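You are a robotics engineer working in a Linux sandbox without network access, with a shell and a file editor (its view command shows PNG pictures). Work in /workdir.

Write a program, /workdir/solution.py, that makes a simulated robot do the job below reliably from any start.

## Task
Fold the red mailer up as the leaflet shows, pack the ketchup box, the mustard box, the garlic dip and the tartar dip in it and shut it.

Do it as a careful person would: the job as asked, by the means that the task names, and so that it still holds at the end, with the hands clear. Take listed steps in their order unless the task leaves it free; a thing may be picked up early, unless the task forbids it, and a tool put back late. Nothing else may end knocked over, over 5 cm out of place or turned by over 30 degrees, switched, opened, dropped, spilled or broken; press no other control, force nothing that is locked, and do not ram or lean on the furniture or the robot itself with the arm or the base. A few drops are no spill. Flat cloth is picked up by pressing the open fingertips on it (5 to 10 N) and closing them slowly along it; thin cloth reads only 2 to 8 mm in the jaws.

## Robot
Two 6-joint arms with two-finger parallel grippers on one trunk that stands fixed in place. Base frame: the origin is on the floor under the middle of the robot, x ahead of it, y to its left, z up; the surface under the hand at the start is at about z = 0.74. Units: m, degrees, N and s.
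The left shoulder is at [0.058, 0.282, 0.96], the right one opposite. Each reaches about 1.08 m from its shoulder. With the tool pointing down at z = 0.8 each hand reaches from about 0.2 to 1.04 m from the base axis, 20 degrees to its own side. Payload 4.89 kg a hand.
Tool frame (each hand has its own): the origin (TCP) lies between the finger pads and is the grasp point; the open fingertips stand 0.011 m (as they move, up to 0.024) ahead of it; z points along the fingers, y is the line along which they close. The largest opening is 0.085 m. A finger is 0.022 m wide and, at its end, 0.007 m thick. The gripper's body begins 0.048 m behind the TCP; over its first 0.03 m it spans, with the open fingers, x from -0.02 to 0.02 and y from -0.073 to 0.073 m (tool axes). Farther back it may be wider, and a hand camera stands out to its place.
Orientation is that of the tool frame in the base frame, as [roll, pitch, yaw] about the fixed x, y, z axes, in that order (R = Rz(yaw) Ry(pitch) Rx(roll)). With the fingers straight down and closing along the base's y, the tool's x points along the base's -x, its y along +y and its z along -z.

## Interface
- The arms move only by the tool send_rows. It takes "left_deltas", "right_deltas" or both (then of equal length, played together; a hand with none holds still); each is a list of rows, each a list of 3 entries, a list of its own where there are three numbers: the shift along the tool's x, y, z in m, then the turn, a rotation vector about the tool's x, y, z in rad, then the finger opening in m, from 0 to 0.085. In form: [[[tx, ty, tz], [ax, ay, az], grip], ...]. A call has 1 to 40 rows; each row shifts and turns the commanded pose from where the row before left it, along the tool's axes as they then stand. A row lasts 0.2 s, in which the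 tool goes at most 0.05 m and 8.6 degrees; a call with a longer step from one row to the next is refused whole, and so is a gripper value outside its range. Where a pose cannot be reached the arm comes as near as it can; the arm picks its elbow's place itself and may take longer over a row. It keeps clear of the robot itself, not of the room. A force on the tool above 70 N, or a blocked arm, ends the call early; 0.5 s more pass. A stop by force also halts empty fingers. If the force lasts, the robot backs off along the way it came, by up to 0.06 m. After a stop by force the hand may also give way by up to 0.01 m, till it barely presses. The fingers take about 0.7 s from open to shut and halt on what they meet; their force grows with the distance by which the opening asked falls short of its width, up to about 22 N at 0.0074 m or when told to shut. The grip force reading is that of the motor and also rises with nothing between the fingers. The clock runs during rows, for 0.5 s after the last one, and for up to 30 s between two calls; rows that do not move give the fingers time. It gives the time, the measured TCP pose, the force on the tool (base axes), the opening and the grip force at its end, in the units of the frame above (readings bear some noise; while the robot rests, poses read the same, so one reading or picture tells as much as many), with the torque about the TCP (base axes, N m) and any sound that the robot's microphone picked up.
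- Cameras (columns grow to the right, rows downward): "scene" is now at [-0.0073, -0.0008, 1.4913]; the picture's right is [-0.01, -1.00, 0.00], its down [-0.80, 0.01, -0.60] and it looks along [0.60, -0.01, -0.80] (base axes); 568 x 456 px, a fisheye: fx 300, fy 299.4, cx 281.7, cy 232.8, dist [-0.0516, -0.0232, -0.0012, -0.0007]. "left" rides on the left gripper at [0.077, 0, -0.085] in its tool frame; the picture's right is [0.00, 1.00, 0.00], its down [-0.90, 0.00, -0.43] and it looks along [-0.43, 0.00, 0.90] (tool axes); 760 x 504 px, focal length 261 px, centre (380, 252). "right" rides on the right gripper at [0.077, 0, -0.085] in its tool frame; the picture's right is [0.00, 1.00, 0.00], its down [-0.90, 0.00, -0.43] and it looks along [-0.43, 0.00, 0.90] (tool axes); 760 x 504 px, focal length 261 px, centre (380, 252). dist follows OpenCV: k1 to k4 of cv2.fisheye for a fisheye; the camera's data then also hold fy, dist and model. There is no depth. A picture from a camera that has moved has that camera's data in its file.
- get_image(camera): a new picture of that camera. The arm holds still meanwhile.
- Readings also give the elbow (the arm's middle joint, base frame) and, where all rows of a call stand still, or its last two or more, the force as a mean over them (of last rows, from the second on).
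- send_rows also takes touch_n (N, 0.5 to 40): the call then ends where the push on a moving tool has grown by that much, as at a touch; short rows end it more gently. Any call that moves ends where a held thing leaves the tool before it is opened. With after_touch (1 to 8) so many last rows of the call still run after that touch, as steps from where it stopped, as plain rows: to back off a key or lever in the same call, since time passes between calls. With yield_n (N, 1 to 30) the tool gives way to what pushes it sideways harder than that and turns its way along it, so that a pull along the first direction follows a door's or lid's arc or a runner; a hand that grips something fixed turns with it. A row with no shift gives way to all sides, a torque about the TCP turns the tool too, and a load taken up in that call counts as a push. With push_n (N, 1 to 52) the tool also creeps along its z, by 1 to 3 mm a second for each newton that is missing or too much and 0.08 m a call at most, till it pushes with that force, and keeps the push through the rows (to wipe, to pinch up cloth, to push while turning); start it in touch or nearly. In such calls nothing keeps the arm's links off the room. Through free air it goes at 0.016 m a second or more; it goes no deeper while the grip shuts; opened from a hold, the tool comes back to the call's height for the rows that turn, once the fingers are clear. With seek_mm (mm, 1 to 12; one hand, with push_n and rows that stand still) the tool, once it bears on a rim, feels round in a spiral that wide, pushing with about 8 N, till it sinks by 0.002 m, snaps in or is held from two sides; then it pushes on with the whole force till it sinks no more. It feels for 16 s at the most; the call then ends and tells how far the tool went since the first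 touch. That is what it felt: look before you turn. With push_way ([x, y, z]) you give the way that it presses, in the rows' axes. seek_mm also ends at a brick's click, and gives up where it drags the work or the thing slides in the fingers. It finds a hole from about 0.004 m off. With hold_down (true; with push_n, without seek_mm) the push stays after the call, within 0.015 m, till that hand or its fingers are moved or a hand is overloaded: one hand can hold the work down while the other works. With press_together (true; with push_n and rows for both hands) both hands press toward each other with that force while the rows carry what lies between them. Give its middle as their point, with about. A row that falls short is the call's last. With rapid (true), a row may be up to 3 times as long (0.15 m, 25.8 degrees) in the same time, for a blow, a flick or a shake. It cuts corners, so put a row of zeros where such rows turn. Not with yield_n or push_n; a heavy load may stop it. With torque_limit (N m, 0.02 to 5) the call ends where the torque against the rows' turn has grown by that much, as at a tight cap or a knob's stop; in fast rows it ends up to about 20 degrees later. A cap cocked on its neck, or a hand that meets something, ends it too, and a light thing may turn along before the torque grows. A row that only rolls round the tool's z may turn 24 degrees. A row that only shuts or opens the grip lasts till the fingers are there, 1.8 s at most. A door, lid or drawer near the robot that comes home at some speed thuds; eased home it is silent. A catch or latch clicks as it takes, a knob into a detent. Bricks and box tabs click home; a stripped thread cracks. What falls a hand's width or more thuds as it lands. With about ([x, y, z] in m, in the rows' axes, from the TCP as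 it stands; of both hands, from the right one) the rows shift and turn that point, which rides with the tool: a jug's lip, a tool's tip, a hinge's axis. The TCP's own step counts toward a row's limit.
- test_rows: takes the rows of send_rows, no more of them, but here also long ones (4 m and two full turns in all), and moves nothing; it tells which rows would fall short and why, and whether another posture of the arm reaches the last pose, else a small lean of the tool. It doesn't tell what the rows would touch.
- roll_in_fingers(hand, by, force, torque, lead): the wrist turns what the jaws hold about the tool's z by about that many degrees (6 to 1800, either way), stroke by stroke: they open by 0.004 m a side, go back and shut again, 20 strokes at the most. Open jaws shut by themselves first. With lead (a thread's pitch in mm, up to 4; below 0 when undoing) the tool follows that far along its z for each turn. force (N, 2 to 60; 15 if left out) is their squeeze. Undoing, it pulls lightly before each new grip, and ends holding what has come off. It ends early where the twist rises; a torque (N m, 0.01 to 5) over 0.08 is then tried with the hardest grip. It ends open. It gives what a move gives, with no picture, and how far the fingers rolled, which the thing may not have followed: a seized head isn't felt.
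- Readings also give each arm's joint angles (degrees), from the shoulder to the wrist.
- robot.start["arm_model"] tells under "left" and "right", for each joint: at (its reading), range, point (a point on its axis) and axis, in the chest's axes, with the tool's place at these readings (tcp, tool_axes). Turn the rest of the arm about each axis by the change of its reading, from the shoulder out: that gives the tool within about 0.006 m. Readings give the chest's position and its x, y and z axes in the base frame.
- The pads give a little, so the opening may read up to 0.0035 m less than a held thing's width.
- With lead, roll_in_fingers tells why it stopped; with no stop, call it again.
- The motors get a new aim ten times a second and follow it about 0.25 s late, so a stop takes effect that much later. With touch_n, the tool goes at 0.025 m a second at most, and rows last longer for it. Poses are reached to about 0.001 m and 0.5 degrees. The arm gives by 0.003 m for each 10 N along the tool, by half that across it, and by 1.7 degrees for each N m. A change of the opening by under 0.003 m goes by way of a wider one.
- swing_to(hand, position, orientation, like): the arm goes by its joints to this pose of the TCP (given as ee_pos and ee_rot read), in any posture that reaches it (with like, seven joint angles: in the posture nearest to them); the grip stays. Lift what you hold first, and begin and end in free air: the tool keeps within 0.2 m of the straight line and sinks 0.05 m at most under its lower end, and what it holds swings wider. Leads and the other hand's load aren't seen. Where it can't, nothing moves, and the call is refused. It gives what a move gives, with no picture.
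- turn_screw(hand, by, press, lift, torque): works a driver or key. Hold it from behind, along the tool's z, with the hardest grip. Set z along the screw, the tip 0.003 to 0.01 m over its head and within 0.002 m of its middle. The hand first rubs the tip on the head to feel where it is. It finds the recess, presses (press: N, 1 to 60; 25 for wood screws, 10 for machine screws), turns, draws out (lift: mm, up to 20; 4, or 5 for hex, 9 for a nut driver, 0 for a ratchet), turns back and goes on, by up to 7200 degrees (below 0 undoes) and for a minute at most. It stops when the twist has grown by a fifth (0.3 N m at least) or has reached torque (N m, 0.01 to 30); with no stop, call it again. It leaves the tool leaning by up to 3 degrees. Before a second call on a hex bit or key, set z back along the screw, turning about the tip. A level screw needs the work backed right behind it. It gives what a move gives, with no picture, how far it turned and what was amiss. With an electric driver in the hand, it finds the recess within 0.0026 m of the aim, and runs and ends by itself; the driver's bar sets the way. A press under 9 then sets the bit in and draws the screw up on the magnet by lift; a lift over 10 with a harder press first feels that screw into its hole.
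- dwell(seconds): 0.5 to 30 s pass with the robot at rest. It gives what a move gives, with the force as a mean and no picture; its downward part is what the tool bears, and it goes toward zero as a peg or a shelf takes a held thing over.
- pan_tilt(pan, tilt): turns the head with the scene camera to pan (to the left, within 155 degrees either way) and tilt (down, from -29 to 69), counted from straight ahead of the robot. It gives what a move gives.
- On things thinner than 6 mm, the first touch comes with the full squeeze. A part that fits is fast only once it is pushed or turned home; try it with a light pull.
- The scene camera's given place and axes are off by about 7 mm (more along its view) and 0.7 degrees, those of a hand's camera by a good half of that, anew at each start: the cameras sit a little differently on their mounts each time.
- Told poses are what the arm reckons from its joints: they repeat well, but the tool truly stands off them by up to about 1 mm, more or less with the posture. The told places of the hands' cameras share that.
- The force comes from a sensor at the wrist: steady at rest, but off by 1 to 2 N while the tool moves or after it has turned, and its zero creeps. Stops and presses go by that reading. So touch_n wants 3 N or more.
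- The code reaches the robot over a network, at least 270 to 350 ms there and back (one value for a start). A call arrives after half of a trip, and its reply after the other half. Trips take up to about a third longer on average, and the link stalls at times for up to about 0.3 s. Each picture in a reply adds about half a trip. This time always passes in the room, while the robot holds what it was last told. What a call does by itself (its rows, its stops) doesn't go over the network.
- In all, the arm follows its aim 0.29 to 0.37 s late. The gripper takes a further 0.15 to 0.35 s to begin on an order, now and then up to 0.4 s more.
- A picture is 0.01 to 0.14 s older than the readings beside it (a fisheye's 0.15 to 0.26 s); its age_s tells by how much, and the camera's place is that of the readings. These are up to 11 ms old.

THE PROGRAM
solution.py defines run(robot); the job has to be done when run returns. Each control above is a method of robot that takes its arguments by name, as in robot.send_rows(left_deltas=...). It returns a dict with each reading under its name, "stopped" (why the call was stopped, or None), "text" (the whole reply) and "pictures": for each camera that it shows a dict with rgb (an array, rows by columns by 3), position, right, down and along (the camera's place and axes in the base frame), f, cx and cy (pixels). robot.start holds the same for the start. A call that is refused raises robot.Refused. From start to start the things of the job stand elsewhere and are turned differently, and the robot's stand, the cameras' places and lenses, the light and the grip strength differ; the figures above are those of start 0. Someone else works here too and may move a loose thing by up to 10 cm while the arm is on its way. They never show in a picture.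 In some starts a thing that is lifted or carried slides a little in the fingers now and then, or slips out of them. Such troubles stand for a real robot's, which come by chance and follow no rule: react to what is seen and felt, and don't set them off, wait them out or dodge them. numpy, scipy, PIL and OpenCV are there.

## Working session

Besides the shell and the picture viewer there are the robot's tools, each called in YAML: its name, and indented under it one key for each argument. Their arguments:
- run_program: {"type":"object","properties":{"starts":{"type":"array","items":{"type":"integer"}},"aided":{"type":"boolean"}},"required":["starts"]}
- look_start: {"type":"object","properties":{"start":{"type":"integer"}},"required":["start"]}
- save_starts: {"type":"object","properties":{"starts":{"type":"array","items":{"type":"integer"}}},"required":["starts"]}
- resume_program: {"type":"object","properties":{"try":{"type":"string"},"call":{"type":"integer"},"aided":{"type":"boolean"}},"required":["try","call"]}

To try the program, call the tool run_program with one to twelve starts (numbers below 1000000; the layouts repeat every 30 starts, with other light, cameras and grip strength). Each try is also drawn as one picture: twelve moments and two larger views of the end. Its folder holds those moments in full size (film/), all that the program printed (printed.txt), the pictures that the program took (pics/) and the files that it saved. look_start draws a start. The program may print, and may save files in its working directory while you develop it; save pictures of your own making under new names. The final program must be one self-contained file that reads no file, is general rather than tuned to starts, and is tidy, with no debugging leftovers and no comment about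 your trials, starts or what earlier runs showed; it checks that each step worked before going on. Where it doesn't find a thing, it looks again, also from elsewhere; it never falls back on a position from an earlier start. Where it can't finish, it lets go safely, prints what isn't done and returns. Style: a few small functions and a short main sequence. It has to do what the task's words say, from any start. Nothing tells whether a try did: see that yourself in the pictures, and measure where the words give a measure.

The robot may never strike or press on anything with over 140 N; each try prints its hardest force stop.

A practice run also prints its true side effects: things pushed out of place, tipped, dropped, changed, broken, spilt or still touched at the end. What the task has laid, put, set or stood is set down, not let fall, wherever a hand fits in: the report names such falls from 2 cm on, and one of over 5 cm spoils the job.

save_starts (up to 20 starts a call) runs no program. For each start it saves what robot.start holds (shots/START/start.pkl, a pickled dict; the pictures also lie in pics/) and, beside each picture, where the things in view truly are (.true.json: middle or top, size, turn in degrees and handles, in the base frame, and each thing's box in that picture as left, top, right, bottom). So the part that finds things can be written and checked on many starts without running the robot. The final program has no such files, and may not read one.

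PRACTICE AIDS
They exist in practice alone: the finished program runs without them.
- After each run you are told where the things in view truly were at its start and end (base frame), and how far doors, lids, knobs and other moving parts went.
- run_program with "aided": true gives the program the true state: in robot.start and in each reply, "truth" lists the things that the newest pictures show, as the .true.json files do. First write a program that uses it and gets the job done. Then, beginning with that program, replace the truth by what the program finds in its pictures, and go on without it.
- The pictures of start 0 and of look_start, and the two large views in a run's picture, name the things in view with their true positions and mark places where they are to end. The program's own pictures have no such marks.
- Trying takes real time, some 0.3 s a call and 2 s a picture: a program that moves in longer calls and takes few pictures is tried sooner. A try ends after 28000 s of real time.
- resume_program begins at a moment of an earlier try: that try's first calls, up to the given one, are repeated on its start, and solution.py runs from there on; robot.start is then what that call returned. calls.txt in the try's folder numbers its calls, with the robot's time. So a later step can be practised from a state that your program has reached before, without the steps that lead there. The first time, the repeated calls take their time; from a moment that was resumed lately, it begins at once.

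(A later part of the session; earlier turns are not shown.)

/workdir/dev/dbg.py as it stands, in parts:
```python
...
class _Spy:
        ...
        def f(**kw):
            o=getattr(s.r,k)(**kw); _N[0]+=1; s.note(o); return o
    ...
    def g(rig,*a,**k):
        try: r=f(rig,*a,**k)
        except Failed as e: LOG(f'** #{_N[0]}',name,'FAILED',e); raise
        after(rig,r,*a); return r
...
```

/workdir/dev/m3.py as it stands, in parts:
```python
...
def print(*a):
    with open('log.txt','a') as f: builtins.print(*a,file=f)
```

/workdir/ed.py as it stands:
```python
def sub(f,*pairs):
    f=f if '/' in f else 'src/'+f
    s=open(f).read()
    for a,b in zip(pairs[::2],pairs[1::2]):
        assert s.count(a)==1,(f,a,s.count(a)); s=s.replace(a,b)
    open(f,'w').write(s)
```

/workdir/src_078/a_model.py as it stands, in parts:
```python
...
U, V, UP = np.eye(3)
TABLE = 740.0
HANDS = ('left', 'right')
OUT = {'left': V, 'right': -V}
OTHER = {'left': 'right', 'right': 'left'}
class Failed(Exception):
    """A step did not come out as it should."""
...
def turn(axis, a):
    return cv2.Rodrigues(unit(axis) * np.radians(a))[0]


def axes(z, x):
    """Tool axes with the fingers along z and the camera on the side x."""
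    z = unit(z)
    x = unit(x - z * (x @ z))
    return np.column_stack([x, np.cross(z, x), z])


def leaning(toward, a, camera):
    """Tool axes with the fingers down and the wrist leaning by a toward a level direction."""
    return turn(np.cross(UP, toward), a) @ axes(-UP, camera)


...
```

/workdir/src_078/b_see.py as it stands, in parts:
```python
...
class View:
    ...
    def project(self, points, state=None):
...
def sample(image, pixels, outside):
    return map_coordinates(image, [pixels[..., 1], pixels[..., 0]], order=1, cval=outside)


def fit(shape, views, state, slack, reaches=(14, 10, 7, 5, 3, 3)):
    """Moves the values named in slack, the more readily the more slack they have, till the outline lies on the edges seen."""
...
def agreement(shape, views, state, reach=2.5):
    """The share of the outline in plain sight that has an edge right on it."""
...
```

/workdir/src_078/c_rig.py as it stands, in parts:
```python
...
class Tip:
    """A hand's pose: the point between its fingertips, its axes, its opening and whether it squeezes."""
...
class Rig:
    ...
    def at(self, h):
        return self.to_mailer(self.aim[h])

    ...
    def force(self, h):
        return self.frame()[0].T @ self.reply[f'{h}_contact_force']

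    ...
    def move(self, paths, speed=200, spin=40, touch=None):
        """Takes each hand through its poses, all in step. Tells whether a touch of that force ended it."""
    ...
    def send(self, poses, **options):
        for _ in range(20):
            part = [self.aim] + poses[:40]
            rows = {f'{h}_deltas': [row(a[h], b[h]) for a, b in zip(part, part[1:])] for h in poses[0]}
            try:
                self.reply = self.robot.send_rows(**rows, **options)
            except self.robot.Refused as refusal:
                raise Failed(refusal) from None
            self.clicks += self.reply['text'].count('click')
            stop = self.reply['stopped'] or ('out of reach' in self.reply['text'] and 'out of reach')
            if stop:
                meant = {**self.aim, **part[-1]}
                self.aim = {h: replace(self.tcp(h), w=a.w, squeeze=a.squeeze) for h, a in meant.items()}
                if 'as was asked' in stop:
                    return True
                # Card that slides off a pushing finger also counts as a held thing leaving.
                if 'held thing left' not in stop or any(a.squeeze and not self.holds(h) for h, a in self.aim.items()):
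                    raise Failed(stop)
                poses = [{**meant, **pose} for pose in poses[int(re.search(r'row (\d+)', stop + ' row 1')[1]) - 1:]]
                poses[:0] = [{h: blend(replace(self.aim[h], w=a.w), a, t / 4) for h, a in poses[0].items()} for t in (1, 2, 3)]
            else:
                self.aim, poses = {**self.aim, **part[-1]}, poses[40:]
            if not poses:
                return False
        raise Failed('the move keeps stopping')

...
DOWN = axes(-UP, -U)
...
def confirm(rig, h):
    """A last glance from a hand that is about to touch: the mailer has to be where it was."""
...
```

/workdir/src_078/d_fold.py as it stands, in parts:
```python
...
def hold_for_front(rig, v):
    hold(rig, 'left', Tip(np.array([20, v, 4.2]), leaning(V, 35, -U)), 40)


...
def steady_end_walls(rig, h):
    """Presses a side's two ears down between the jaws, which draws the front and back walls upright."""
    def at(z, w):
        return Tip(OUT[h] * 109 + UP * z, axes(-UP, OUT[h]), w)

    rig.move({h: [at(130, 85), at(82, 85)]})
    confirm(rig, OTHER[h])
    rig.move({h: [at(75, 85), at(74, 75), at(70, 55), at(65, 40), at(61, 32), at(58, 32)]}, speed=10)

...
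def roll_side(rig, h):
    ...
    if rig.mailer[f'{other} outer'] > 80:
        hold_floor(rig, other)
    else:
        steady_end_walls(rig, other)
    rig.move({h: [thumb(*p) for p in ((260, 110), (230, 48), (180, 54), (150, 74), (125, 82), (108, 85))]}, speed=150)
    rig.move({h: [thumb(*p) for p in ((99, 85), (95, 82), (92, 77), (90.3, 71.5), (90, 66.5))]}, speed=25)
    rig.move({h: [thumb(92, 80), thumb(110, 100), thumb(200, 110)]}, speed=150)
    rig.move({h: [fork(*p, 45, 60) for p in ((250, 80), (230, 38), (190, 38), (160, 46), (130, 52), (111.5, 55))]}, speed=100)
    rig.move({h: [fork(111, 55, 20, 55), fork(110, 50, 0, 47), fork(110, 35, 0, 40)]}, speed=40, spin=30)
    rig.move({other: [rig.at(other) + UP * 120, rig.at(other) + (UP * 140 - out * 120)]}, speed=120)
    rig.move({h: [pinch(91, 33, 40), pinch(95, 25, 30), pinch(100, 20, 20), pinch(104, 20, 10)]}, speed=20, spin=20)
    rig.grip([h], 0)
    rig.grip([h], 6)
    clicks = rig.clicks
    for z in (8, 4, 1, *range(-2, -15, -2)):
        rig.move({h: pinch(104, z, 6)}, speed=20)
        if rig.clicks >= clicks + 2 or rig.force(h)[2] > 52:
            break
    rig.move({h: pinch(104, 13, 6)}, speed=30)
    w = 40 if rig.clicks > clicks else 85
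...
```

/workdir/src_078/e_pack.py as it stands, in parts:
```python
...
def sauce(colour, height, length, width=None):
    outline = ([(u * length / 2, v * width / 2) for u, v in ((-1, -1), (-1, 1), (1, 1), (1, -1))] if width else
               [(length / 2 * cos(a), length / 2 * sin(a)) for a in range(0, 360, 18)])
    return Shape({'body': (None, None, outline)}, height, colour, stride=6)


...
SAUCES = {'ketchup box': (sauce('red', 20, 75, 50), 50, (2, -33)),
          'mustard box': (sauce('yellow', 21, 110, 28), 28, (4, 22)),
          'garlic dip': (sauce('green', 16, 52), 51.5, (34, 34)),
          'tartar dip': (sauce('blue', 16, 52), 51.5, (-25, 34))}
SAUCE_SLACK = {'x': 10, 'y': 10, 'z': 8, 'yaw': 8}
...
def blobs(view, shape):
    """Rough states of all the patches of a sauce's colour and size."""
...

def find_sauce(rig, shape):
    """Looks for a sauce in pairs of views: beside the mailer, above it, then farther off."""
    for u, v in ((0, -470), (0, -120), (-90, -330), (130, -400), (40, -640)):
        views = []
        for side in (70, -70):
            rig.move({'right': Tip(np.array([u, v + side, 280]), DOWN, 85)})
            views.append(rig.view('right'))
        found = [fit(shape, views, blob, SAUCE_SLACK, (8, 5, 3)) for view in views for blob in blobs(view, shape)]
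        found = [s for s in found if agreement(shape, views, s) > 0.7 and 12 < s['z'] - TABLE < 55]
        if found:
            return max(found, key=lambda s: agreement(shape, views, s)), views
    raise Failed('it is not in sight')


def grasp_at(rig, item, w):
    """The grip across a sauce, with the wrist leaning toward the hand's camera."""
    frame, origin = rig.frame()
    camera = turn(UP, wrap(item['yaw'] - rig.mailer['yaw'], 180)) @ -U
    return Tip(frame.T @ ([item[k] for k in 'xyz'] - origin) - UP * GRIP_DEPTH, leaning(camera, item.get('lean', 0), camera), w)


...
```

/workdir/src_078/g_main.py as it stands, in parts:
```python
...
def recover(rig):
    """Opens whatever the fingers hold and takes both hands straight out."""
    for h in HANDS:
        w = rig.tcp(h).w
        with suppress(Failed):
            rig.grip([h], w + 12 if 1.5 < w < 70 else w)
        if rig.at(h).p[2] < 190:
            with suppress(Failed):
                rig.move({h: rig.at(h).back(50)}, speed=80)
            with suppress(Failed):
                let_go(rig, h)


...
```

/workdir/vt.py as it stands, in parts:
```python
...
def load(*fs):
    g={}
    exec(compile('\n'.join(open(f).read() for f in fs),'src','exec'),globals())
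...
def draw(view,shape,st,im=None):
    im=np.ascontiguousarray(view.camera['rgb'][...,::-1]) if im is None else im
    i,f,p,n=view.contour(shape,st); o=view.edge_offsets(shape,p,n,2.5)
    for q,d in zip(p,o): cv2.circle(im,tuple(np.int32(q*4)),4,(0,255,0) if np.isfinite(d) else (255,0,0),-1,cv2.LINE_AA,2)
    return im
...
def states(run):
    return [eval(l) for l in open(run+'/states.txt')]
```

```bash
cd /workdir && sed -n '/^@@ #32[0-9]/,/^@@ #362/p' runs/078_start51/log.txt | cut -c1-260; echo;  sed -n '/packed True tartar/,/^@@ /p' runs/078_start52/log.txt | cut -c1-260 | head -9
```

```text
@@ #321 real1182 [491.1,268.6,1.0] FW85 BW85 L-17 TF38 LFE84 LBE84 LOW89 LWT88 LIW93 RFE83 RBE84 ROW89 RWT87 RIW93 ag0.93 err[0.1,1.6,-0.0] LFE-6 LBE-6 RFE-6 RBE-6
packed True tartar dip
#322 652s fold_wings |l[124,156,198] w60 F[0,4,6] |r[123,-157,197] w60 F[0,4,-3] 
   confirm ag0.98 [-0.2,-0.0,0.1]
#324 660s fold_wings |l[105,133,151] w3 F[0,3,6] |r[105,-133,152] w3 F[1,5,-3] 
#325 666s fold_wings |l[105,133,151] w3 F[-1,3,5] |r[105,-133,152] w3 F[1,5,-3] 
#326 671s fold_wings |l[22,96,154] w3 F[0,1,0] |r[21,-96,154] w3 F[0,-2,1] L=11 LLW=92 M=[484,269,741,1,0] RLW=91 gar=[518,305,753,22,0] ket=[484,205,753,179,0] mus=[488,244,753,179,0] tar=[460,303,753,22,0]
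#328 676s fold_wings |l[-10,96,128] w3 F[-2,2,7] |r[-9,-95,127] w3 F[-3,0,4] L=31 M=[591,270,742,-3,1] gar=[628,305,754,18,1] ket=[587,207,754,176,1] mus=[593,246,754,176,1] tar=[568,306,754,19,1]
#329 677s fold_wings |l[-13,96,119] w3 F[0,1,9] |r[-13,-95,119] w3 F[-3,0,6] M=[593,270,744,-3,2] ket=[589,207,755,176,2] mus=[595,245,755,176,2] tar=[569,306,756,19,2]
#330 679s leave_wing |l[-13,97,119] w14 F[2,2,0] (r[-4,-1,7]) LLW=86 M=[595,270,742,-3,0] gar=[631,304,753,19,0] ket=[591,206,753,176,0] mus=[597,245,753,176,0] tar=[571,306,754,19,0]
#331 681s leave_wing |l[-48,96,133] w14 F[3,0,0] (r[-3,-1,6]) L=38 tar=[569,305,753,20,0]
#332 684s leave_wing |l[-31,201,199] w0 F[0,0,0] (r[-3,-1,7]) 
#333 686s fold_wings |l[25,21,165] w0 F[0,0,1] (r[-3,-1,6]) 
#334 688s fold_wings |l[16,21,158] w0 F[0,0,0] (r[-3,-1,6]) 
#335 690s leave_wing |r[-12,-96,118] w14 F[-1,-1,0] M=[593,269,741,-2,0] RLW=86 gar=[629,305,753,20,0]
#336 691s leave_wing |r[-47,-95,132] w14 F[0,-1,0] L=29 LLW=81 M=[577,274,741,-5,0] RLW=82 gar=[616,307,753,16,0] ket=[571,210,753,174,0] mus=[578,249,753,174,0] tar=[555,311,753,16,0]
#337 694s leave_wing |r[-29,-200,198] w0 F[0,0,0] L=19 LLW=53 M=[562,255,741,-2,0] RLW=43 gar=[601,293,753,17,0] ket=[559,192,753,177,0] mus=[565,232,753,177,0] tar=[540,294,753,19,0]
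#338 697s fold_wings |l[-22,21,106] w0 F[1,0,3] L=22 M=[519,251,741,10,0] TF=54 gar=[551,295,753,29,0] ket=[531,187,753,-171,0] mus=[528,228,753,-172,0] tar=[491,284,753,30,0]
#339 701s fold_wings |l[19,21,190] w0 F[-1,0,0] L=18 TF=49
#340 703s look |l[-65,171,199] w0 F[-1,0,0] |r[-64,-170,198] w0 F[0,-1,0] 
@@ #342 real1322 [519.2,253.1,10.3] FW87 BW86 L17 TF38 LFE84 LBE84 LLW50 LOW90 LWT88 LIW93 RFE84 RBE84 RLW43 ROW89 RWT87 RIW93 ag0.90 err[0.2,2.1,0.3] FW+3 TF-11 LFE-6 LBE-6 LLW-3 RFE-6 RBE-5
#343 712s fold_wings |l[-2,136,194] w60 F[2,2,2] |r[4,-141,195] w60 F[0,4,-2] 
   confirm ag0.97 [0.4,0.5,-0.2]
#345 716s fold_wings |l[26,121,150] w3 F[2,2,2] |r[30,-123,150] w4 F[0,4,-2] LLW=50 RLW=45 gar=[551,298,753,29,0]
#346 722s fold_wings |l[26,121,149] w3 F[2,3,2] |r[30,-124,150] w3 F[1,2,-2] M=[519,253,741,10,0] RLW=43 ket=[530,189,753,-171,0] mus=[528,230,753,-171,0] tar=[491,286,753,31,0]
#347 725s fold_wings |l[18,97,151] w3 F[1,-1,-1] |r[19,-96,150] w3 F[0,1,-1] L=16 LLW=91 M=[520,253,743,10,1] RLW=91 gar=[552,299,755,29,1] mus=[528,230,755,-172,1]
#348 728s fold_wings |l[-10,97,125] w3 F[1,-1,0] |r[-9,-96,125] w3 F[-1,1,0] M=[610,253,743,-2,2] gar=[650,291,756,16,2] ket=[606,189,755,177,2] mus=[612,229,755,176,2] tar=[588,292,755,18,2]
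#349 729s fold_wings |l[-13,97,115] w3 F[3,0,1] |r[-12,-96,115] w3 F[-1,1,1] M=[610,253,742,-2,0] gar=[650,291,754,17,0] ket=[606,188,753,177,0] mus=[613,229,754,176,0] tar=[588,292,754,18,0]
#350 731s leave_wing |l[-13,96,115] w14 F[2,1,1] LLW=87
#351 733s leave_wing |l[-49,96,132] w14 F[3,1,0] 
#352 736s leave_wing |l[-31,201,199] w0 F[0,0,-1] L=43
#353 738s fold_wings |l[24,21,164] w0 F[0,-1,0] 
#354 740s fold_wings |l[15,21,158] w0 F[0,-1,0] 
#355 742s leave_wing |r[-12,-96,115] w14 F[-1,0,0] RLW=88
#356 743s leave_wing |r[-48,-95,132] w14 F[-1,0,0] 
#357 747s leave_wing |r[-29,-200,198] w0 F[0,0,0] 
#358 750s fold_wings |l[-24,21,106] w0 F[1,-1,2] BW=87 L=75 LLW=89 M=[607,253,741,-2,0] gar=[648,290,753,17,0] mus=[611,229,753,177,0] tar=[586,291,753,18,0]
#359 754s fold_wings |l[18,21,190] w0 F[-1,0,0] L=60
#360 756s look |l[-66,171,199] w0 F[0,0,0] |r[-64,-170,199] w0 F[0,-1,0] 
@@ #362 real1441 [607.4,255.6,-1.8] FW87 BW87 L60 TF39 LFE84 LBE84 LLW87 LOW89 LWT88 LIW93 RFE84 RBE84 RLW88 ROW89 RWT87 RIW93 ag0.90 err[0.4,2.6,0.2] FW+3 TF-10 LFE-6 LBE-6 RFE-6 RBE-5

packed True tartar dip
#332 684s fold_wings |l[128,156,197] w60 F[-1,2,2] |r[129,-155,197] w60 F[1,0,0] 
   confirm ag0.97 [-0.1,-0.8,-0.0]
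#334 692s fold_wings |l[108,133,150] w3 F[-1,1,2] |r[109,-131,152] w3 F[0,0,0] 
#335 698s fold_wings |l[108,133,150] w3 F[-1,2,2] |r[109,-131,152] w3 F[0,1,0] 
#336 703s fold_wings |l[23,96,153] w3 F[-1,2,0] |r[22,-96,155] w3 F[1,-2,0] L=13 LLW=92 M=[461,263,743,3,1] RLW=92 gar=[494,298,755,-133,1] ket=[464,196,754,2,1] mus=[467,236,755,2,1] tar=[432,294,754,-133,1]
#337 708s fold_wings |l[-8,96,126] w3 F[-2,1,3] |r[-8,-95,127] w3 F[0,-3,1] M=[605,264,741,-1,0] gar=[640,296,753,-137,0] ket=[603,197,753,-2,0] mus=[609,236,753,-2,0] tar=[578,296,753,-137,0]
#338 709s fold_wings |l[-12,96,119] w3 F[-4,3,6] |r[-12,-95,119] w3 F[0,-4,4] gar=[642,296,753,-137,0]
#339 711s leave_wing |l[-12,96,119] w14 F[-2,-1,2] LLW=87
```

```bash
cd /workdir && for d in runs/07[078]_*; do echo -n "$(grep -B1 -m1 'steady_end_walls' $d/log.txt | head -1 | grep -o ' BW[0-9]* ' | head -1)"; done; echo; grep -h found runs/07[078]_*/log.txt | grep -o 'ag[0-9.]*' | sort | uniq -c | tr '\n' ' '; cat > z2.py <<'E'
import sys,pickle,glob,time,vt
vt.load(*sorted(glob.glob('src/*.py'))); from vt import *
run='runs/078_start56'
n,m,mo,T=[s for s in states(run) if s[0]==272][0]
fs=sorted(glob.glob(run+'/pics/*_right.json'))
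c=[f[:-5] for f in fs if json.load(open(f))['position'][2]>1.08 and json.load(open(f))['position'][1]<-0.1]
print(c)
vs=[pic(f,mo) for f in c[2:4]]
sh=SAUCES['ketchup box'][0]
found=[fit(sh,vs,b,SAUCE_SLACK,(8,5,3)) for v in vs for b in blobs(v,sh)]
ims=[None,None]
for s in found:
    print({k:round(v) for k,v in s.items()},agreement(sh,vs,s))
    ims=[draw(v,sh,s,im) for v,im in zip(vs,ims)]
cv2.imwrite('pics/a.png',np.hstack(ims))
E
python3 z2.py
```

```text
 BW65  BW60  BW61  BW62  BW62  BW61  BW63  BW62  BW61  BW61  BW62  BW61  BW62  BW63  BW60  BW62  BW62  BW61  BW62  BW64  BW63  BW65  BW61  BW61  BW61  BW62  BW63  BW63  BW62  BW46 
      3 ag0.71       2 ag0.73       1 ag0.74       1 ag0.75       1 ag0.77       1 ag0.78       1 ag0.79       3 ag0.80       1 ag0.81       2 ag0.85       3 ag0.86       1 ag0.87       1 ag0.88       1 ag0.89       1 ag0.90       3 ag0.91      57 ag0.92       8 ag0.93      23 ag0.94      12 ag0.95 ['runs/078_start56/pics/005_right', 'runs/078_start56/pics/018_right', 'runs/078_start56/pics/318_right', 'runs/078_start56/pics/320_right', 'runs/078_start56/pics/332_right', 'runs/078_start56/pics/334_right', 'runs/078_start56/pics/359_right', 'runs/078_start56/pics/361_right', 'runs/078_start56/pics/390_right', 'runs/078_start56/pics/393_right', 'runs/078_start56/pics/413_right', 'runs/078_start56/pics/415_right', 'runs/078_start56/pics/428_right', 'runs/078_start56/pics/430_right']
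{'x': 927, 'y': -352, 'z': 762, 'yaw': 126} 0.16666666666666666
{'x': 727, 'y': 1, 'z': 760, 'yaw': 68} 0.31868131868131866
{'x': 711, 'y': -152, 'z': 781, 'yaw': 70} 0.7078651685393258
{'x': 731, 'y': -254, 'z': 758, 'yaw': 183} 0.5617977528089888
{'x': 399, 'y': -217, 'z': 769, 'yaw': 11} 0.4606741573033708
{'x': 1094, 'y': -42, 'z': 766, 'yaw': 42} 0.2857142857142857
{'x': 913, 'y': -302, 'z': 768, 'yaw': 58} 0.25555555555555554
{'x': 702, 'y': 3, 'z': 789, 'yaw': 71} 0.39325842696629215
{'x': 713, 'y': -149, 'z': 779, 'yaw': 71} 0.6966292134831461
```

View /workdir/pics/a.png

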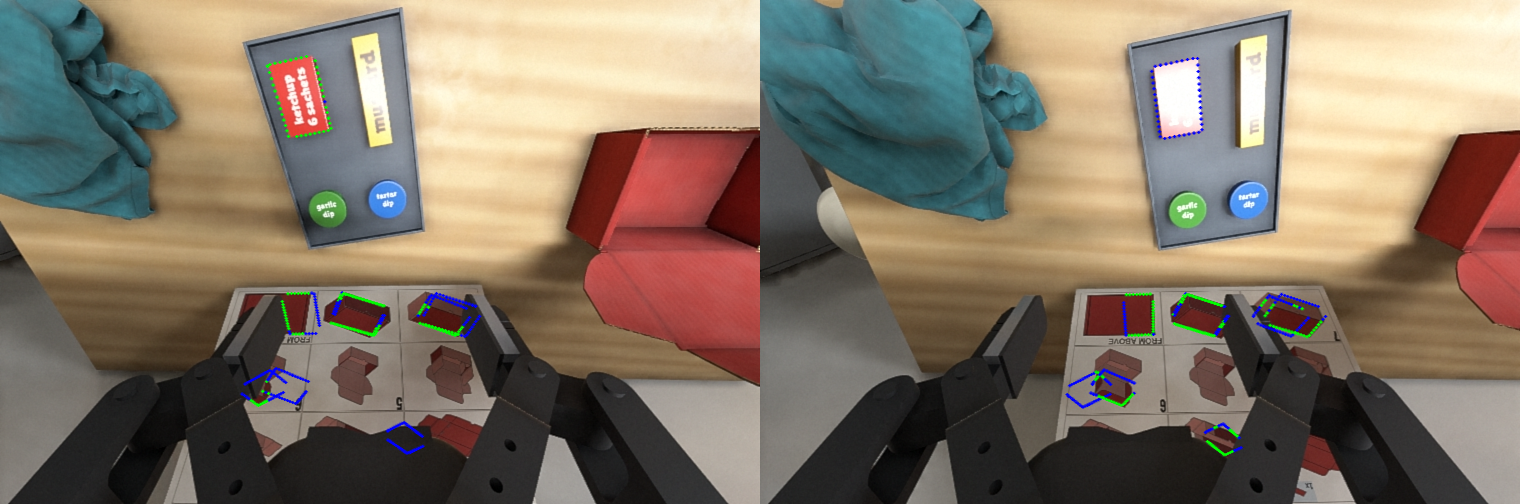

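```bash
cd /workdir && cat > z3.py <<'E'
import sys,pickle,glob,time,vt
from multiprocessing import Pool
vt.load(*sorted(glob.glob('src/*.py'))); from vt import *
def label(v,sh,s):
    o=np.array(sh.panels['body'][2]); a,b=o.max(0)
    pts=np.array([(u*a,w*b,0) for u in np.linspace(-.6,.6,21) for w in np.linspace(-.5,.5,13)])@turn(UP,s['yaw']).T+[s[k] for k in 'xyz']
    px=v.project(pts); g=np.log(sample(np.float32(v.camera['rgb']).mean(-1),px,0)+10)
    return np.mean(sample(v.colour[sh.colour],px,1)<0), g.std()
def do(run):
    S=states(run); mo=S[-1][2]; out=[]
    fs=sorted(glob.glob(run+'/pics/*_right.json'))
    c=[f[:-5] for f in fs if json.load(open(f))['position'][2]>1.08 and int(f.split('/')[-1][:3])>200]
    for i in range(0,len(c)-1,2):
        vs=[pic(f,mo) for f in c[i:i+2]]
        for name,(sh,_,_) in SAUCES.items():
            P=np.array([s[3][name]['centre'][:2] for s in S])*1e3; seen=[]
            for s in [fit(sh,vs,b,SAUCE_SLACK,(8,5,3)) for v in vs for b in blobs(v,sh)]:
                true=np.linalg.norm(P-(s['x'],s['y']),axis=1).min()<12
                ag=agreement(sh,vs,s)
                if any(np.hypot(s['x']-t['x'],s['y']-t['y'])<3 for t in seen): continue
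                seen.append(s)
                out.append((run[5:],c[i][-9:-6],name,bool(true),ag,[agreement(sh,[v],s) for v in vs],[label(v,sh,s) for v in vs],{k:round(x) for k,x in s.items()}))
    return out
R=sum(Pool(8).map(do,sorted(glob.glob('runs/07[078]_*'))),[])
pickle.dump(R,open('/tmp/cands.pkl','wb'))
E
nproc; time python3 z3.py; python3 - <<'E'
import pickle,numpy as np
R=pickle.load(open('/tmp/cands.pkl','rb'))
def p(r): print(r[0],r[1],r[2][:3],r[3],'%.2f'%r[4],np.round(r[5],2),np.round(r[6],2).tolist(),list(r[7].values()))
print('false'); [p(r) for r in sorted((r for r in R if not r[3] and 752<r[7]['z']<795),key=lambda r:-r[4])[:14]]
T=[r for r in R if r[3] and r[7]['y']<100]
print('true',len(T)); [p(r) for r in sorted(T,key=lambda r:r[4])[:45]]
for n in ('ket','mus','gar','tar'): print(n,np.round(np.percentile([np.max(r[6],0) for r in T if r[2][:3]==n],[0,5,50],axis=0),2).tolist())
E
```

```text
2
false
077_start37 315 mus False 0.89 [0.74 0.88] [[0.0, 1.06], [0.0, 0.37]] [364, -256, 759, 100]
077_start37 296 mus False 0.77 [0.41 0.88] [[0.0, 1.06], [0.0, 0.38]] [363, -259, 757, 100]
070_start27 270 ket False 0.73 [0.66 0.72] [[0.0, 0.05], [0.0, 0.05]] [689, -169, 792, 81]
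078_start46 326 ket False 0.73 [0.72 0.66] [[0.0, 0.02], [0.0, 0.03]] [760, -216, 788, 79]
070_start2 270 ket False 0.72 [0.68 0.68] [[0.0, 0.08], [0.0, 0.08]] [659, -281, 785, 71]
070_start2 293 ket False 0.72 [0.7  0.66] [[0.0, 0.08], [0.0, 0.08]] [659, -281, 784, 71]
070_start2 348 ket False 0.72 [0.68 0.68] [[0.0, 0.08], [0.0, 0.07]] [660, -281, 784, 71]
070_start27 326 ket False 0.71 [0.64 0.7 ] [[0.0, 0.05], [0.0, 0.05]] [688, -169, 792, 81]
077_start47 305 ket False 0.71 [0.62 0.72] [[0.0, 0.05], [0.0, 0.05]] [710, -240, 791, 61]
078_start46 299 ket False 0.71 [0.68 0.66] [[0.0, 0.03], [0.0, 0.03]] [760, -218, 788, 80]
078_start55 269 ket False 0.71 [0.62 0.72] [[0.0, 0.03], [0.0, 0.04]] [698, -244, 793, 66]
078_start55 293 ket False 0.71 [0.62 0.72] [[0.0, 0.03], [0.0, 0.03]] [699, -243, 792, 66]
078_start55 320 ket False 0.71 [0.62 0.72] [[0.0, 0.04], [0.0, 0.03]] [699, -244, 792, 66]
078_start55 343 ket False 0.71 [0.62 0.72] [[0.0, 0.03], [0.0, 0.03]] [700, -243, 792, 66]
true 379
078_start53 271 mus True 0.26 [0.   0.49] [[1.0, 0.13], [0.97, 0.24]] [390, -91, 755, 144]
077_start34 275 ket True 0.26 [0.23 0.26] [[0.29, 0.82], [0.27, 0.3]] [326, -238, 766, 122]
078_start53 298 mus True 0.31 [0.   0.59] [[1.0, 0.11], [0.97, 0.25]] [389, -92, 755, 145]
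077_start37 292 mus True 0.33 [0.63 0.  ] [[0.25, 0.32], [1.0, 0.0]] [364, -252, 749, 100]
077_start37 311 mus True 0.35 [0.67 0.  ] [[0.23, 0.32], [1.0, 0.0]] [363, -253, 747, 100]
077_start37 269 mus True 0.37 [0.71 0.  ] [[0.22, 0.32], [1.0, 0.0]] [363, -252, 747, 100]
070_start27 295 mus True 0.39 [0.63 0.12] [[0.62, 0.28], [1.0, 0.1]] [340, -190, 771, -1]
070_start27 270 mus True 0.41 [0.55 0.24] [[0.67, 0.27], [1.0, 0.14]] [341, -189, 773, -1]
070_start2 320 gar True 0.42 [0.75 0.03] [[0.38, 0.18], [1.0, 0.02]] [348, -251, 764, 91]
078_start50 297 ket True 0.42 [0.35 0.43] [[0.12, 0.7], [0.21, 0.38]] [361, -261, 768, 2]
070_start2 293 gar True 0.44 [0.78 0.03] [[0.38, 0.18], [1.0, 0.01]] [348, -251, 763, 91]
077_start47 278 ket True 0.45 [0.6  0.26] [[0.85, 0.18], [1.0, 0.05]] [347, -179, 775, 115]
070_start2 270 gar True 0.46 [0.75 0.09] [[0.38, 0.18], [1.0, 0.02]] [348, -251, 764, 92]
078_start56 318 ket True 0.46 [0.87 0.  ] [[0.59, 0.24], [1.0, 0.01]] [399, -217, 769, 11]
078_start56 332 ket True 0.46 [0.87 0.  ] [[0.57, 0.24], [1.0, 0.01]] [399, -217, 768, 11]
077_start45 295 mus True 0.47 [0.9 0. ] [[0.0, 0.32], [1.0, 0.15]] [451, -265, 764, 38]
077_start45 318 mus True 0.47 [0.9 0. ] [[0.0, 0.32], [1.0, 0.15]] [450, -265, 764, 38]
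078_start52 330 gar True 0.51 [0.22 0.72] [[1.0, 0.08], [0.84, 0.14]] [395, -106, 767, 90]
070_start29 272 ket True 0.52 [0.89 0.09] [[0.5, 0.37], [1.0, 0.04]] [485, -205, 771, 183]
078_start52 275 gar True 0.53 [0.25 0.72] [[1.0, 0.08], [0.83, 0.14]] [395, -106, 767, 89]
078_start53 345 gar True 0.53 [0.5  0.47] [[0.76, 0.14], [0.98, 0.09]] [387, -170, 769, 57]
078_start52 299 gar True 0.54 [0.28 0.72] [[1.0, 0.07], [0.81, 0.14]] [395, -106, 767, 90]
077_start47 278 mus True 0.57 [0.53 0.55] [[0.55, 0.32], [0.38, 0.32]] [428, -152, 766, 116]
077_start37 269 gar True 0.58 [0.38 0.69] [[0.86, 0.1], [0.51, 0.14]] [430, -106, 768, 90]
077_start47 305 mus True 0.59 [0.55 0.57] [[0.6, 0.33], [0.43, 0.31]] [428, -152, 766, 116]
077_start37 292 tar True 0.59 [0.5  0.59] [[1.0, 0.04], [0.97, 0.07]] [347, -120, 767, 130]
077_start37 311 gar True 0.59 [0.41 0.69] [[0.84, 0.1], [0.53, 0.14]] [430, -106, 768, 91]
078_start50 317 ket True 0.60 [0.85 0.28] [[0.6, 0.29], [1.0, 0.1]] [364, -271, 772, 0]
078_start35 274 mus True 0.60 [0.88 0.25] [[0.02, 0.41], [0.99, 0.19]] [376, -231, 765, 123]
078_start35 297 mus True 0.60 [0.88 0.25] [[0.02, 0.4], [0.99, 0.2]] [376, -231, 765, 123]
078_start38 268 mus True 0.61 [0.53 0.63] [[0.6, 0.29], [0.54, 0.28]] [444, -164, 771, 4]
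077_start37 292 gar True 0.61 [0.41 0.72] [[0.84, 0.1], [0.48, 0.15]] [430, -106, 769, 91]
077_start37 343 gar True 0.61 [0.41 0.72] [[0.87, 0.09], [0.48, 0.15]] [430, -106, 768, 91]
077_start37 370 tar True 0.63 [0.5  0.66] [[1.0, 0.04], [0.96, 0.07]] [347, -120, 768, 130]
078_start38 291 mus True 0.63 [0.55 0.65] [[0.56, 0.29], [0.49, 0.29]] [444, -164, 770, 5]
078_start50 292 ket True 0.63 [0.87 0.32] [[0.58, 0.29], [0.99, 0.11]] [362, -282, 771, 184]
077_start34 270 ket True 0.64 [0.89 0.32] [[0.6, 0.22], [1.0, 0.07]] [315, -243, 767, 121]
077_start37 343 tar True 0.64 [0.47 0.72] [[1.0, 0.03], [0.89, 0.08]] [347, -120, 767, 125]
078_start56 428 tar True 0.64 [0.75 0.44] [[0.33, 0.16], [1.0, 0.07]] [435, -149, 773, 89]
070_start1 270 mus True 0.66 [0.61 0.65] [[0.47, 0.36], [0.46, 0.36]] [429, -79, 774, 13]
077_start42 270 mus True 0.66 [0.88 0.37] [[0.0, 0.46], [0.83, 0.26]] [416, -315, 767, -1]
070_start1 294 mus True 0.67 [0.61 0.67] [[0.46, 0.36], [0.45, 0.37]] [429, -79, 773, 14]
078_start52 275 mus True 0.67 [0.9  0.37] [[0.0, 0.3], [0.84, 0.25]] [424, -257, 768, 136]
078_start35 274 tar True 0.68 [0.72 0.53] [[0.78, 0.08], [0.89, 0.06]] [310, -123, 773, 148]
078_start35 297 tar True 0.68 [0.69 0.56] [[0.91, 0.06], [0.89, 0.06]] [310, -123, 772, 132]
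ket [[0.21, 0.18], [0.46, 0.22], [0.62, 0.34]]
mus [[0.0, 0.24], [0.0, 0.28], [0.02, 0.4]]
gar [[0.26, 0.14], [0.29, 0.15], [0.35, 0.33]]
tar [[0.17, 0.06], [0.2, 0.14], [0.27, 0.26]]
real	0m41.390s
user	1m17.533s
sys	0m2.563s
```

```bash
cd /workdir && python3 - <<'E'
import pickle,numpy as np
R=pickle.load(open('/tmp/cands.pkl','rb'))
def p(r): print(r[0],r[1],r[2][:3],r[3],'%.2f'%r[4],np.round(r[5],2),np.round(r[6],2).tolist(),list(r[7].values()))
F=[r for r in R if not r[3] and 752<r[7]['z']<795]
print('false, contrast in either'); [p(r) for r in sorted((r for r in F if max(l[1] for l in r[6])>0.12),key=lambda r:-r[4])[:12]]
print('false, contrast in both'); [p(r) for r in sorted((r for r in F if min(l[1] for l in r[6])>0.12),key=lambda r:-r[4])[:8]]
T=[r for r in R if r[3] and r[7]['y']<100 and r[4]>0.8]
for n in ('ket','mus','gar','tar'): print(n,np.round(np.percentile([np.min(r[6],0)[1] for r in T if r[2][:3]==n],[0,5,20,50],axis=0),2).tolist(), np.percentile([r[7]['z'] for r in T if r[2][:3]==n],[0,5,50,95,100]))
E
grep -A12 -m2 -e 'packed True ketchup' runs/077_start37/log.txt | cut -c1-200;  grep -e found -e 'mus=' runs/077_start37/log.txt | cut -c1-200 | head -12
```

```text
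false, contrast in either
077_start37 315 mus False 0.89 [0.74 0.88] [[0.0, 1.06], [0.0, 0.37]] [364, -256, 759, 100]
077_start37 296 mus False 0.77 [0.41 0.88] [[0.0, 1.06], [0.0, 0.38]] [363, -259, 757, 100]
070_start1 325 ket False 0.64 [0.6  0.62] [[0.0, 0.05], [0.18, 0.15]] [719, -106, 779, 67]
070_start1 294 ket False 0.62 [0.55 0.62] [[0.0, 0.05], [0.18, 0.15]] [720, -107, 778, 67]
070_start1 270 ket False 0.61 [0.6  0.55] [[0.0, 0.05], [0.22, 0.16]] [719, -106, 779, 67]
070_start29 355 ket False 0.61 [0.53 0.62] [[0.1, 0.26], [0.0, 0.07]] [818, -241, 761, 177]
070_start1 349 ket False 0.58 [0.55 0.55] [[0.0, 0.05], [0.23, 0.15]] [719, -106, 780, 68]
070_start1 270 mus False 0.58 [0.55 0.55] [[0.21, 0.39], [0.19, 0.39]] [453, -73, 772, 15]
070_start29 332 ket False 0.57 [0.49 0.6 ] [[0.14, 0.29], [0.0, 0.07]] [820, -240, 759, 176]
078_start50 292 ket False 0.57 [0.43 0.66] [[0.69, 0.22], [0.0, 0.02]] [680, -328, 774, 79]
078_start50 376 ket False 0.57 [0.43 0.66] [[0.75, 0.27], [0.0, 0.02]] [680, -329, 774, 78]
078_start50 399 ket False 0.57 [0.43 0.66] [[0.67, 0.26], [0.0, 0.02]] [679, -328, 775, 78]
false, contrast in both
077_start37 315 mus False 0.89 [0.74 0.88] [[0.0, 1.06], [0.0, 0.37]] [364, -256, 759, 100]
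077_start37 296 mus False 0.77 [0.41 0.88] [[0.0, 1.06], [0.0, 0.38]] [363, -259, 757, 100]
070_start1 270 mus False 0.58 [0.55 0.55] [[0.21, 0.39], [0.19, 0.39]] [453, -73, 772, 15]
070_start1 294 mus False 0.57 [0.55 0.53] [[0.21, 0.39], [0.22, 0.37]] [454, -73, 771, 15]
078_start38 291 mus False 0.53 [0.51 0.49] [[0.34, 0.28], [0.29, 0.27]] [480, -161, 769, 186]
078_start38 268 mus False 0.49 [0.45 0.49] [[0.3, 0.28], [0.25, 0.28]] [468, -162, 769, 186]
077_start45 387 mus False 0.49 [0.61 0.1 ] [[0.67, 0.6], [0.0, 0.24]] [563, 238, 767, 0]
077_start39 373 mus False 0.49 [0.61 0.09] [[0.56, 0.59], [0.0, 0.21]] [516, 214, 768, -1]
ket [0.19, 0.24, 0.25, 0.29] [765. 766. 770. 772. 772.]
mus [0.26, 0.28, 0.33, 0.39] [762.  762.4 767.  770.8 771. ]
gar [0.0, 0.23, 0.25, 0.29] [766. 767. 770. 772. 774.]
tar [0.12, 0.14, 0.17, 0.22] [767. 770. 773. 776. 777.]
packed True ketchup box
#248 527s find_sauce |r[-2,-400,280] w85 F[0,0,1] 
#250 530s find_sauce |r[-2,-540,280] w85 F[0,1,1] 
#252 534s find_sauce |r[-1,-49,280] w85 F[0,0,0] 
#254 536s find_sauce |r[-1,-190,280] w85 F[0,0,0] 
   found [363,-259,757,100] ag0.77 err[-2.7,-15.9,-12.4,-0.2]
#257 541s pick |r[-126,-506,36] w43 F[-2,-4,3] 
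** #258 pack FAILED it has been moved
#259 543s recover |l[-35,170,200] w0 F[-1,-1,0] 
#260 544s recover |r[-126,-505,37] w55 F[-3,-4,3] 
#261 546s recover |r[-128,-497,87] w55 F[-2,-4,2] 
#262 547s let_go |r[-128,-497,116] w55 F[-2,-3,2] 
#263 550s look |l[-36,170,200] w0 F[-1,-1,0] |r[-37,-169,200] w55 F[-1,0,0] 
#1 2s survey |l[479,330,299] w85 F[0,0,-1] |r[480,-130,300] w85 F[1,-1,0] M=[450,233,741,22,0] gar=[430,-105,758,-170,0] ket=[452,-238,758,-80,0] mus=[366,-243,758,-80,0] tar=[347,-119,758,-170,0]
   found [452,-240,769,100] ag0.80 err[-0.4,-2.2,0.8,0.3]
   found [363,-259,757,100] ag0.77 err[-2.7,-15.9,-12.4,-0.2]
   found [364,-256,759,100] ag0.89 err[-2.5,-13.0,-9.7,-0.5]
#280 575s pick |r[-123,-501,10] w28 F[0,0,0] mus=[363,-244,758,-80,0]
#281 582s pack |r[1,23,102] w28 F[2,3,-4] mus=[486,269,850,-1,0]
#284 585s set_down |r[6,23,35] w28 F[2,3,-3] mus=[491,269,784,-1,0]
#285 587s lower |r[6,23,5]z5.3 w28 F[0,0,1] TOUCH mus=[491,269,754,-1,0]
#294 603s make_room |r[3,0,10] w0 F[0,1,0] ket=[493,180,753,-2,0] mus=[490,219,754,-2,0]
   found [431,-109,767,88] ag0.92 err[0.5,-3.6,-2.4,78.0]
   found [347,-122,768,89] ag0.92 err[0.0,-3.2,-1.5,78.8]
#357 712s fold_wings |l[105,134,152] w3 F[-1,-1,-2] |r[95,-132,157] w3 F[0,5,-1] LLW=3 RLW=15 gar=[528,278,754,-168,0] ket=[490,179,753,-3,0] mus=[488,219,754,-3,0]
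```

```bash
cd /workdir && cat > z4.py <<'E'
import sys,pickle,glob,time,vt
from multiprocessing import Pool
vt.load(*sorted(glob.glob('src/*.py'))); from vt import *
def do(run):
    S=states(run); mo=S[-1][2]; out=[]
    fs=[f[:-5] for f in sorted(glob.glob(run+'/pics/*_right.json')) if int(f.split('/')[-1][:3])>200]
    P=[json.load(open(f+'.json'))['position'] for f in fs]
    for i in range(2,len(fs)):
        if P[i][2]<0.98 and P[i-1][2]>1.08 and P[i-2][2]>1.08:
            vs=[pic(f,mo) for f in fs[i-2:i]]; c=pic(fs[i],mo)
            tip=c.centre+c.axes@[0,45,170]
            C=[(n,sh,fit(sh,vs,b,SAUCE_SLACK,(8,5,3))) for n,(sh,_,_) in SAUCES.items() for v in vs for b in blobs(v,sh) if np.hypot(b['x']-tip[0],b['y']-tip[1])<45]
            if not C: continue
            n,sh,s=max(C,key=lambda q:agreement(q[1],vs,q[2]))
            s2=fit(sh,[*vs,c],s,SAUCE_SLACK,(8,5,3))
            out.append((agreement(sh,[c],s2,5),fs[i],n,cv2.resize(draw(c,sh,s2)[100:450,180:580],None,fx=.75,fy=.75,interpolation=cv2.INTER_AREA)))
    return out
R=sorted(sum(Pool(2).map(do,sorted(glob.glob('runs/07[078]_*'))),[]),key=lambda r:r[0])
print(len(R),np.round([r[0] for r in R[:30]],2))
for r in R[:10]: print(round(r[0],2),r[1:3])
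cv2.imwrite('pics/a.png',np.vstack([np.hstack([r[3] for r in R[k:k+5]]) for k in (0,5)]))
E
python3 z4.py
```

```text
116 [0.   0.   0.   0.   0.8  0.81 0.82 0.84 0.84 0.84 0.84 0.84 0.84 0.84
 0.84 0.84 0.84 0.84 0.84 0.84 0.84 0.84 0.84 0.84 0.84 0.84 0.84 0.84
 0.84 0.84]
0.0 ('runs/077_start45/pics/355_right', 'garlic dip')
0.0 ('runs/077_start49/pics/368_right', 'tartar dip')
0.0 ('runs/078_start53/pics/335_right', 'garlic dip')
0.0 ('runs/078_start56/pics/419_right', 'tartar dip')
0.8 ('runs/070_start2/pics/298_right', 'mustard box')
0.81 ('runs/078_start51/pics/352_right', 'tartar dip')
0.82 ('runs/077_start41/pics/300_right', 'mustard box')
0.84 ('runs/077_start45/pics/328_right', 'mustard box')
0.84 ('runs/070_start0/pics/327_right', 'garlic dip')
0.84 ('runs/070_start0/pics/351_right', 'tartar dip')
```

View /workdir/pics/a.png

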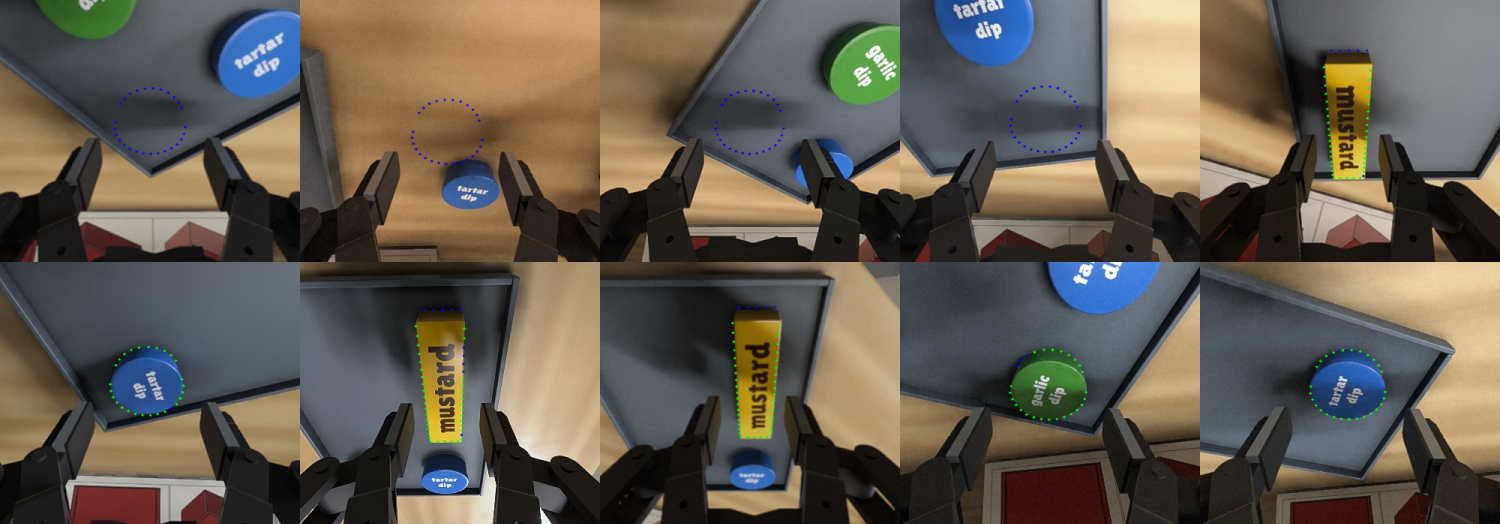

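```bash
cd /workdir && cat > /tmp/e.py <<'E'
from ed import sub
s=open('src/e_pack.py').read()
a=s.index('def find_sauce'); b=s.index('def grasp_at')
s=s[:a]+'''def labelled(view, shape, item):
    """Whether lettering shows on its top. Glare hides it, and the leaflet's drawings have none."""
    middle = np.array([(u, v, 0) for u in np.linspace(-0.6, 0.6, 21) for v in np.linspace(-0.5, 0.5, 13)])
    middle[:, :2] *= np.max(shape.panels['body'][2], 0)
    pixels = view.project([item[k] for k in 'xyz'] + middle @ turn(UP, item['yaw']).T)
    return np.log(sample(np.mean(view.camera['rgb'], -1), pixels, 0) + 10).std() > 0.11


def find_sauce(rig, shape):
    """Looks from one place after another, beside the mailer and above it, till two views agree on the sauce."""
    views, found = [], []
    for u, v in ((0, -400), (0, -540), (-110, -470), (-90, -300), (0, -190), (0, -50), (110, -330), (110, -470), (30, -680)):
        rig.move({'right': Tip(np.array([u, v, 280]), DOWN, 85)})
        views.append(rig.view('right'))
        for pair in ([view, views[-1]] for view in views[:-1]):
            for item in (fit(shape, pair, blob, SAUCE_SLACK, (8, 5, 3)) for view in pair for blob in blobs(view, shape)):
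                if 12 < item['z'] - TABLE < 55 and all(labelled(view, shape, item) for view in pair):
                    found.append((agreement(shape, pair, item), item, pair))
        best, item, pair = max(found, key=lambda f: f[0], default=(0, None, None))
        if best > 0.89 - 0.03 * len(views):
            return item, pair
    raise Failed('it is not in sight')


'''+s[b:]
open('src/e_pack.py','w').write(s)
sub('d_fold.py',"Tip(np.array([20, v, 4.2]), leaning(V, 35, -U)), 40)","Tip(np.array([20, v, 5.5]), leaning(V, 35, -U - V * 0.2)), 40)",
"""    def at(z, w):
        return Tip(OUT[h] * 109 + UP * z, axes(-UP, OUT[h]), w)

    rig.move({h: [at(130, 85), at(82, 85)]})
    confirm(rig, OTHER[h])
    rig.move({h: [at(75, 85), at""","""    def at(z, w, u=0):
        return Tip(U * u + OUT[h] * 109 + UP * z, axes(-UP, OUT[h]), w)

    behind = np.interp(rig.mailer['back'], (40, 60), (33, 0))
    rig.move({h: [at(130, 85, behind), at(82, 85, behind)]})
    confirm(rig, OTHER[h])
    rig.move({h: [at(75, 85, behind), at(75, 85), at""",
"""speed=40, spin=30)
""","""speed=40, spin=30)
    if rig.force(h)[2] > 30:
        raise Failed('the inner wall does not come down')
""")
sub('c_rig.py',"for _ in range(20):","for _ in range(8):")
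sub('g_main.py',"""takes both hands straight out.\"\"\"
    for h in HANDS:""","""takes both hands straight out, the lower one last.\"\"\"
    for h in sorted(HANDS, key=lambda h: -rig.at(h).p[2]):""")
E
PYTHONPATH=. python3 /tmp/e.py
grep -h -B1 'roll_side .*|[lr]\[[-0-9]*,\(-2[23][0-9]\|1[67][0-9]\),1[0-9][0-9]\]' runs/07[78]_*/log.txt | grep 'w[34][0-9] F' | grep -o '|[lr]\[[-0-9]*,-\?[89][0-9],[0-9]*\] w[0-9]* F\[[-0-9,]*\]' | sed 's/.*,//;s/\]//' | sort -n | uniq -c | tr '\n' ' '
python3 rs.py 078_start56 146 "fold(rig, roll_side, 'left', usual={'left outer': 90, 'left top': 81, 'left inner': 99, 'front': 85, 'back': 84}, least={'left outer': 83}); [find_sauce(rig,s[0]) for s in SAUCES.values()]"
```

```text
      5 0      15 1      19 2       2 3       3 4 05:26:08
```

resume_program:
  try: "078_start56"
  call: 146
  aided: true

```text
start 56: the program ran to its end; ended at 396 s after 48 calls; force stops 1, the hardest at 70 N; side effects: none; picture: runs/079_start56/film.png
truly, at the start (base frame, m): red mailer middle [0.36, 0.229, 0.741], turned -95.0 degrees; ketchup box middle [0.397, -0.217, 0.758], turned -169.0 degrees; red mailer inside top [0.364, 0.229, 0.743], turned -95.0 degrees; mustard box middle [0.39, -0.131, 0.758], turned -169.0 degrees; garlic dip middle [0.529, -0.192, 0.758], turned 101.0 degrees; tartar dip middle [0.513, -0.11, 0.758], turned 101.0 degrees; mailer leaflet middle [0.744, -0.151, 0.873], turned -84.0 degrees; sampler tray middle [0.453, -0.165, 0.748], turned 101.0 degrees; red mailer tuck flap middle [0.655, 0.204, 0.741], turned to -0.0 degrees (shut 90.0, open 0.0); red mailer left lid wing middle [0.571, 0.334, 0.741], turned to 0.0 degrees (shut 90.0, open 0.0); red mailer lid middle [0.56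, 0.212, 0.741], turned to 0.0 degrees (shut 90.0, open 0.0); red mailer left back ear middle [0.471, 0.355, 0.741], turned to 0.0 degrees (shut 90.0, open 0.0); red mailer back wall middle [0.461, 0.22, 0.741], turned to -0.0 degrees (shut 90.0, open 0.0); red mailer right lid wing middle [0.55, 0.089, 0.741], turned to 0.0 degrees (shut 90.0, open 0.0); teal t-shirt middle [0.411, -0.519, 0.784], its own corners (two of the hem, then the upper outer ends) [[0.423, -0.588, 0.741], [0.419, -0.378, 0.749], [0.472, -0.465, 0.741], [0.462, -0.504, 0.741]], the middle of its top edge [0.484, -0.449, 0.741], 14% lying open; red mailer right inner wall middle [0.341, 0.012, 0.741], turned to 0.0 degrees (shut 90.0, open 0.0)
truly, at the end (base frame, m): red mailer middle [0.497, 0.255, 0.741], turned -81.0 degrees; ketchup box middle [0.397, -0.217, 0.758], turned -169.0 degrees; red mailer inside top [0.501, 0.256, 0.743], turned -81.0 degrees; mustard box middle [0.39, -0.131, 0.758], turned -169.0 degrees; garlic dip middle [0.529, -0.192, 0.758], turned 101.0 degrees; tartar dip middle [0.513, -0.11, 0.758], turned 101.0 degrees; red mailer left wall top middle [0.482, 0.359, 0.811], turned to 81.2 degrees (shut 90.0, open 0.0); red mailer left lid wing middle [0.578, 0.392, 0.871], turned to 0.1 degrees (shut 90.0, open 0.0); red mailer left front ear middle [0.442, 0.353, 0.778], turned to 89.5 degrees (shut 90.0, open 0.0); red mailer left outer wall middle [0.481, 0.363, 0.776], turned to 89.6 degrees (shut 90.0, open 0.0); red mailer left inner wall middle [0.482, 0.356, 0.778], turned to 98.2 degrees (shut 90.0, open 0.0); red mailer tuck flap middle [0.614, 0.273, 0.959], turned to 36.7 degrees (shut 90.0, open 0.0); red mailer front wall middle [0.428, 0.245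, 0.776], turned to 84.3 degrees (shut 90.0, open 0.0); red mailer lid middle [0.596, 0.27, 0.87], turned to -17.7 degrees (shut 90.0, open 0.0); red mailer back wall middle [0.567, 0.266, 0.776], turned to 84.3 degrees (shut 90.0, open 0.0); mailer leaflet middle [0.766, -0.149, 0.873], turned -88.0 degrees
truly, parts that move: red mailer tuck flap turns from 90 (shut) to 0 (open) degrees: -0 at the start, -0 to 93.8 on the way, 36.7 at the end; red mailer left lid wing turns from 90 (shut) to 0 (open) degrees: 0 at the start, 0 to 0.2 on the way, 0.1 at the end; red mailer lid turns from 90 (shut) to 0 (open) degrees: 0 at the start, -37.6 to 43.3 on the way, -17.7 at the end; red mailer left back ear turns from 90 (shut) to 0 (open) degrees: 0 at the start, -30.2 to 161.7 on the way, 89.5 at the end; red mailer back wall turns from 90 (shut) to 0 (open) degrees: -0 at the start, -0 to 148.9 on the way, 84.3 at the end; red mailer right lid wing turns from 90 (shut) to 0 (open) degrees: 0 at the start, 0 to 0.2 on the way, 0.2 at the end; red mailer right inner wall turns from 90 (shut) to 0 (open) degrees: 0 at the start, -0.2 to 0 on the way, -0.1 at the end; red mailer left outer wall turns from 90 (shut) to 0 (open) degrees: 0 at the start, -0.1 to 90.2 on the way, 89.6 at the end
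done
```

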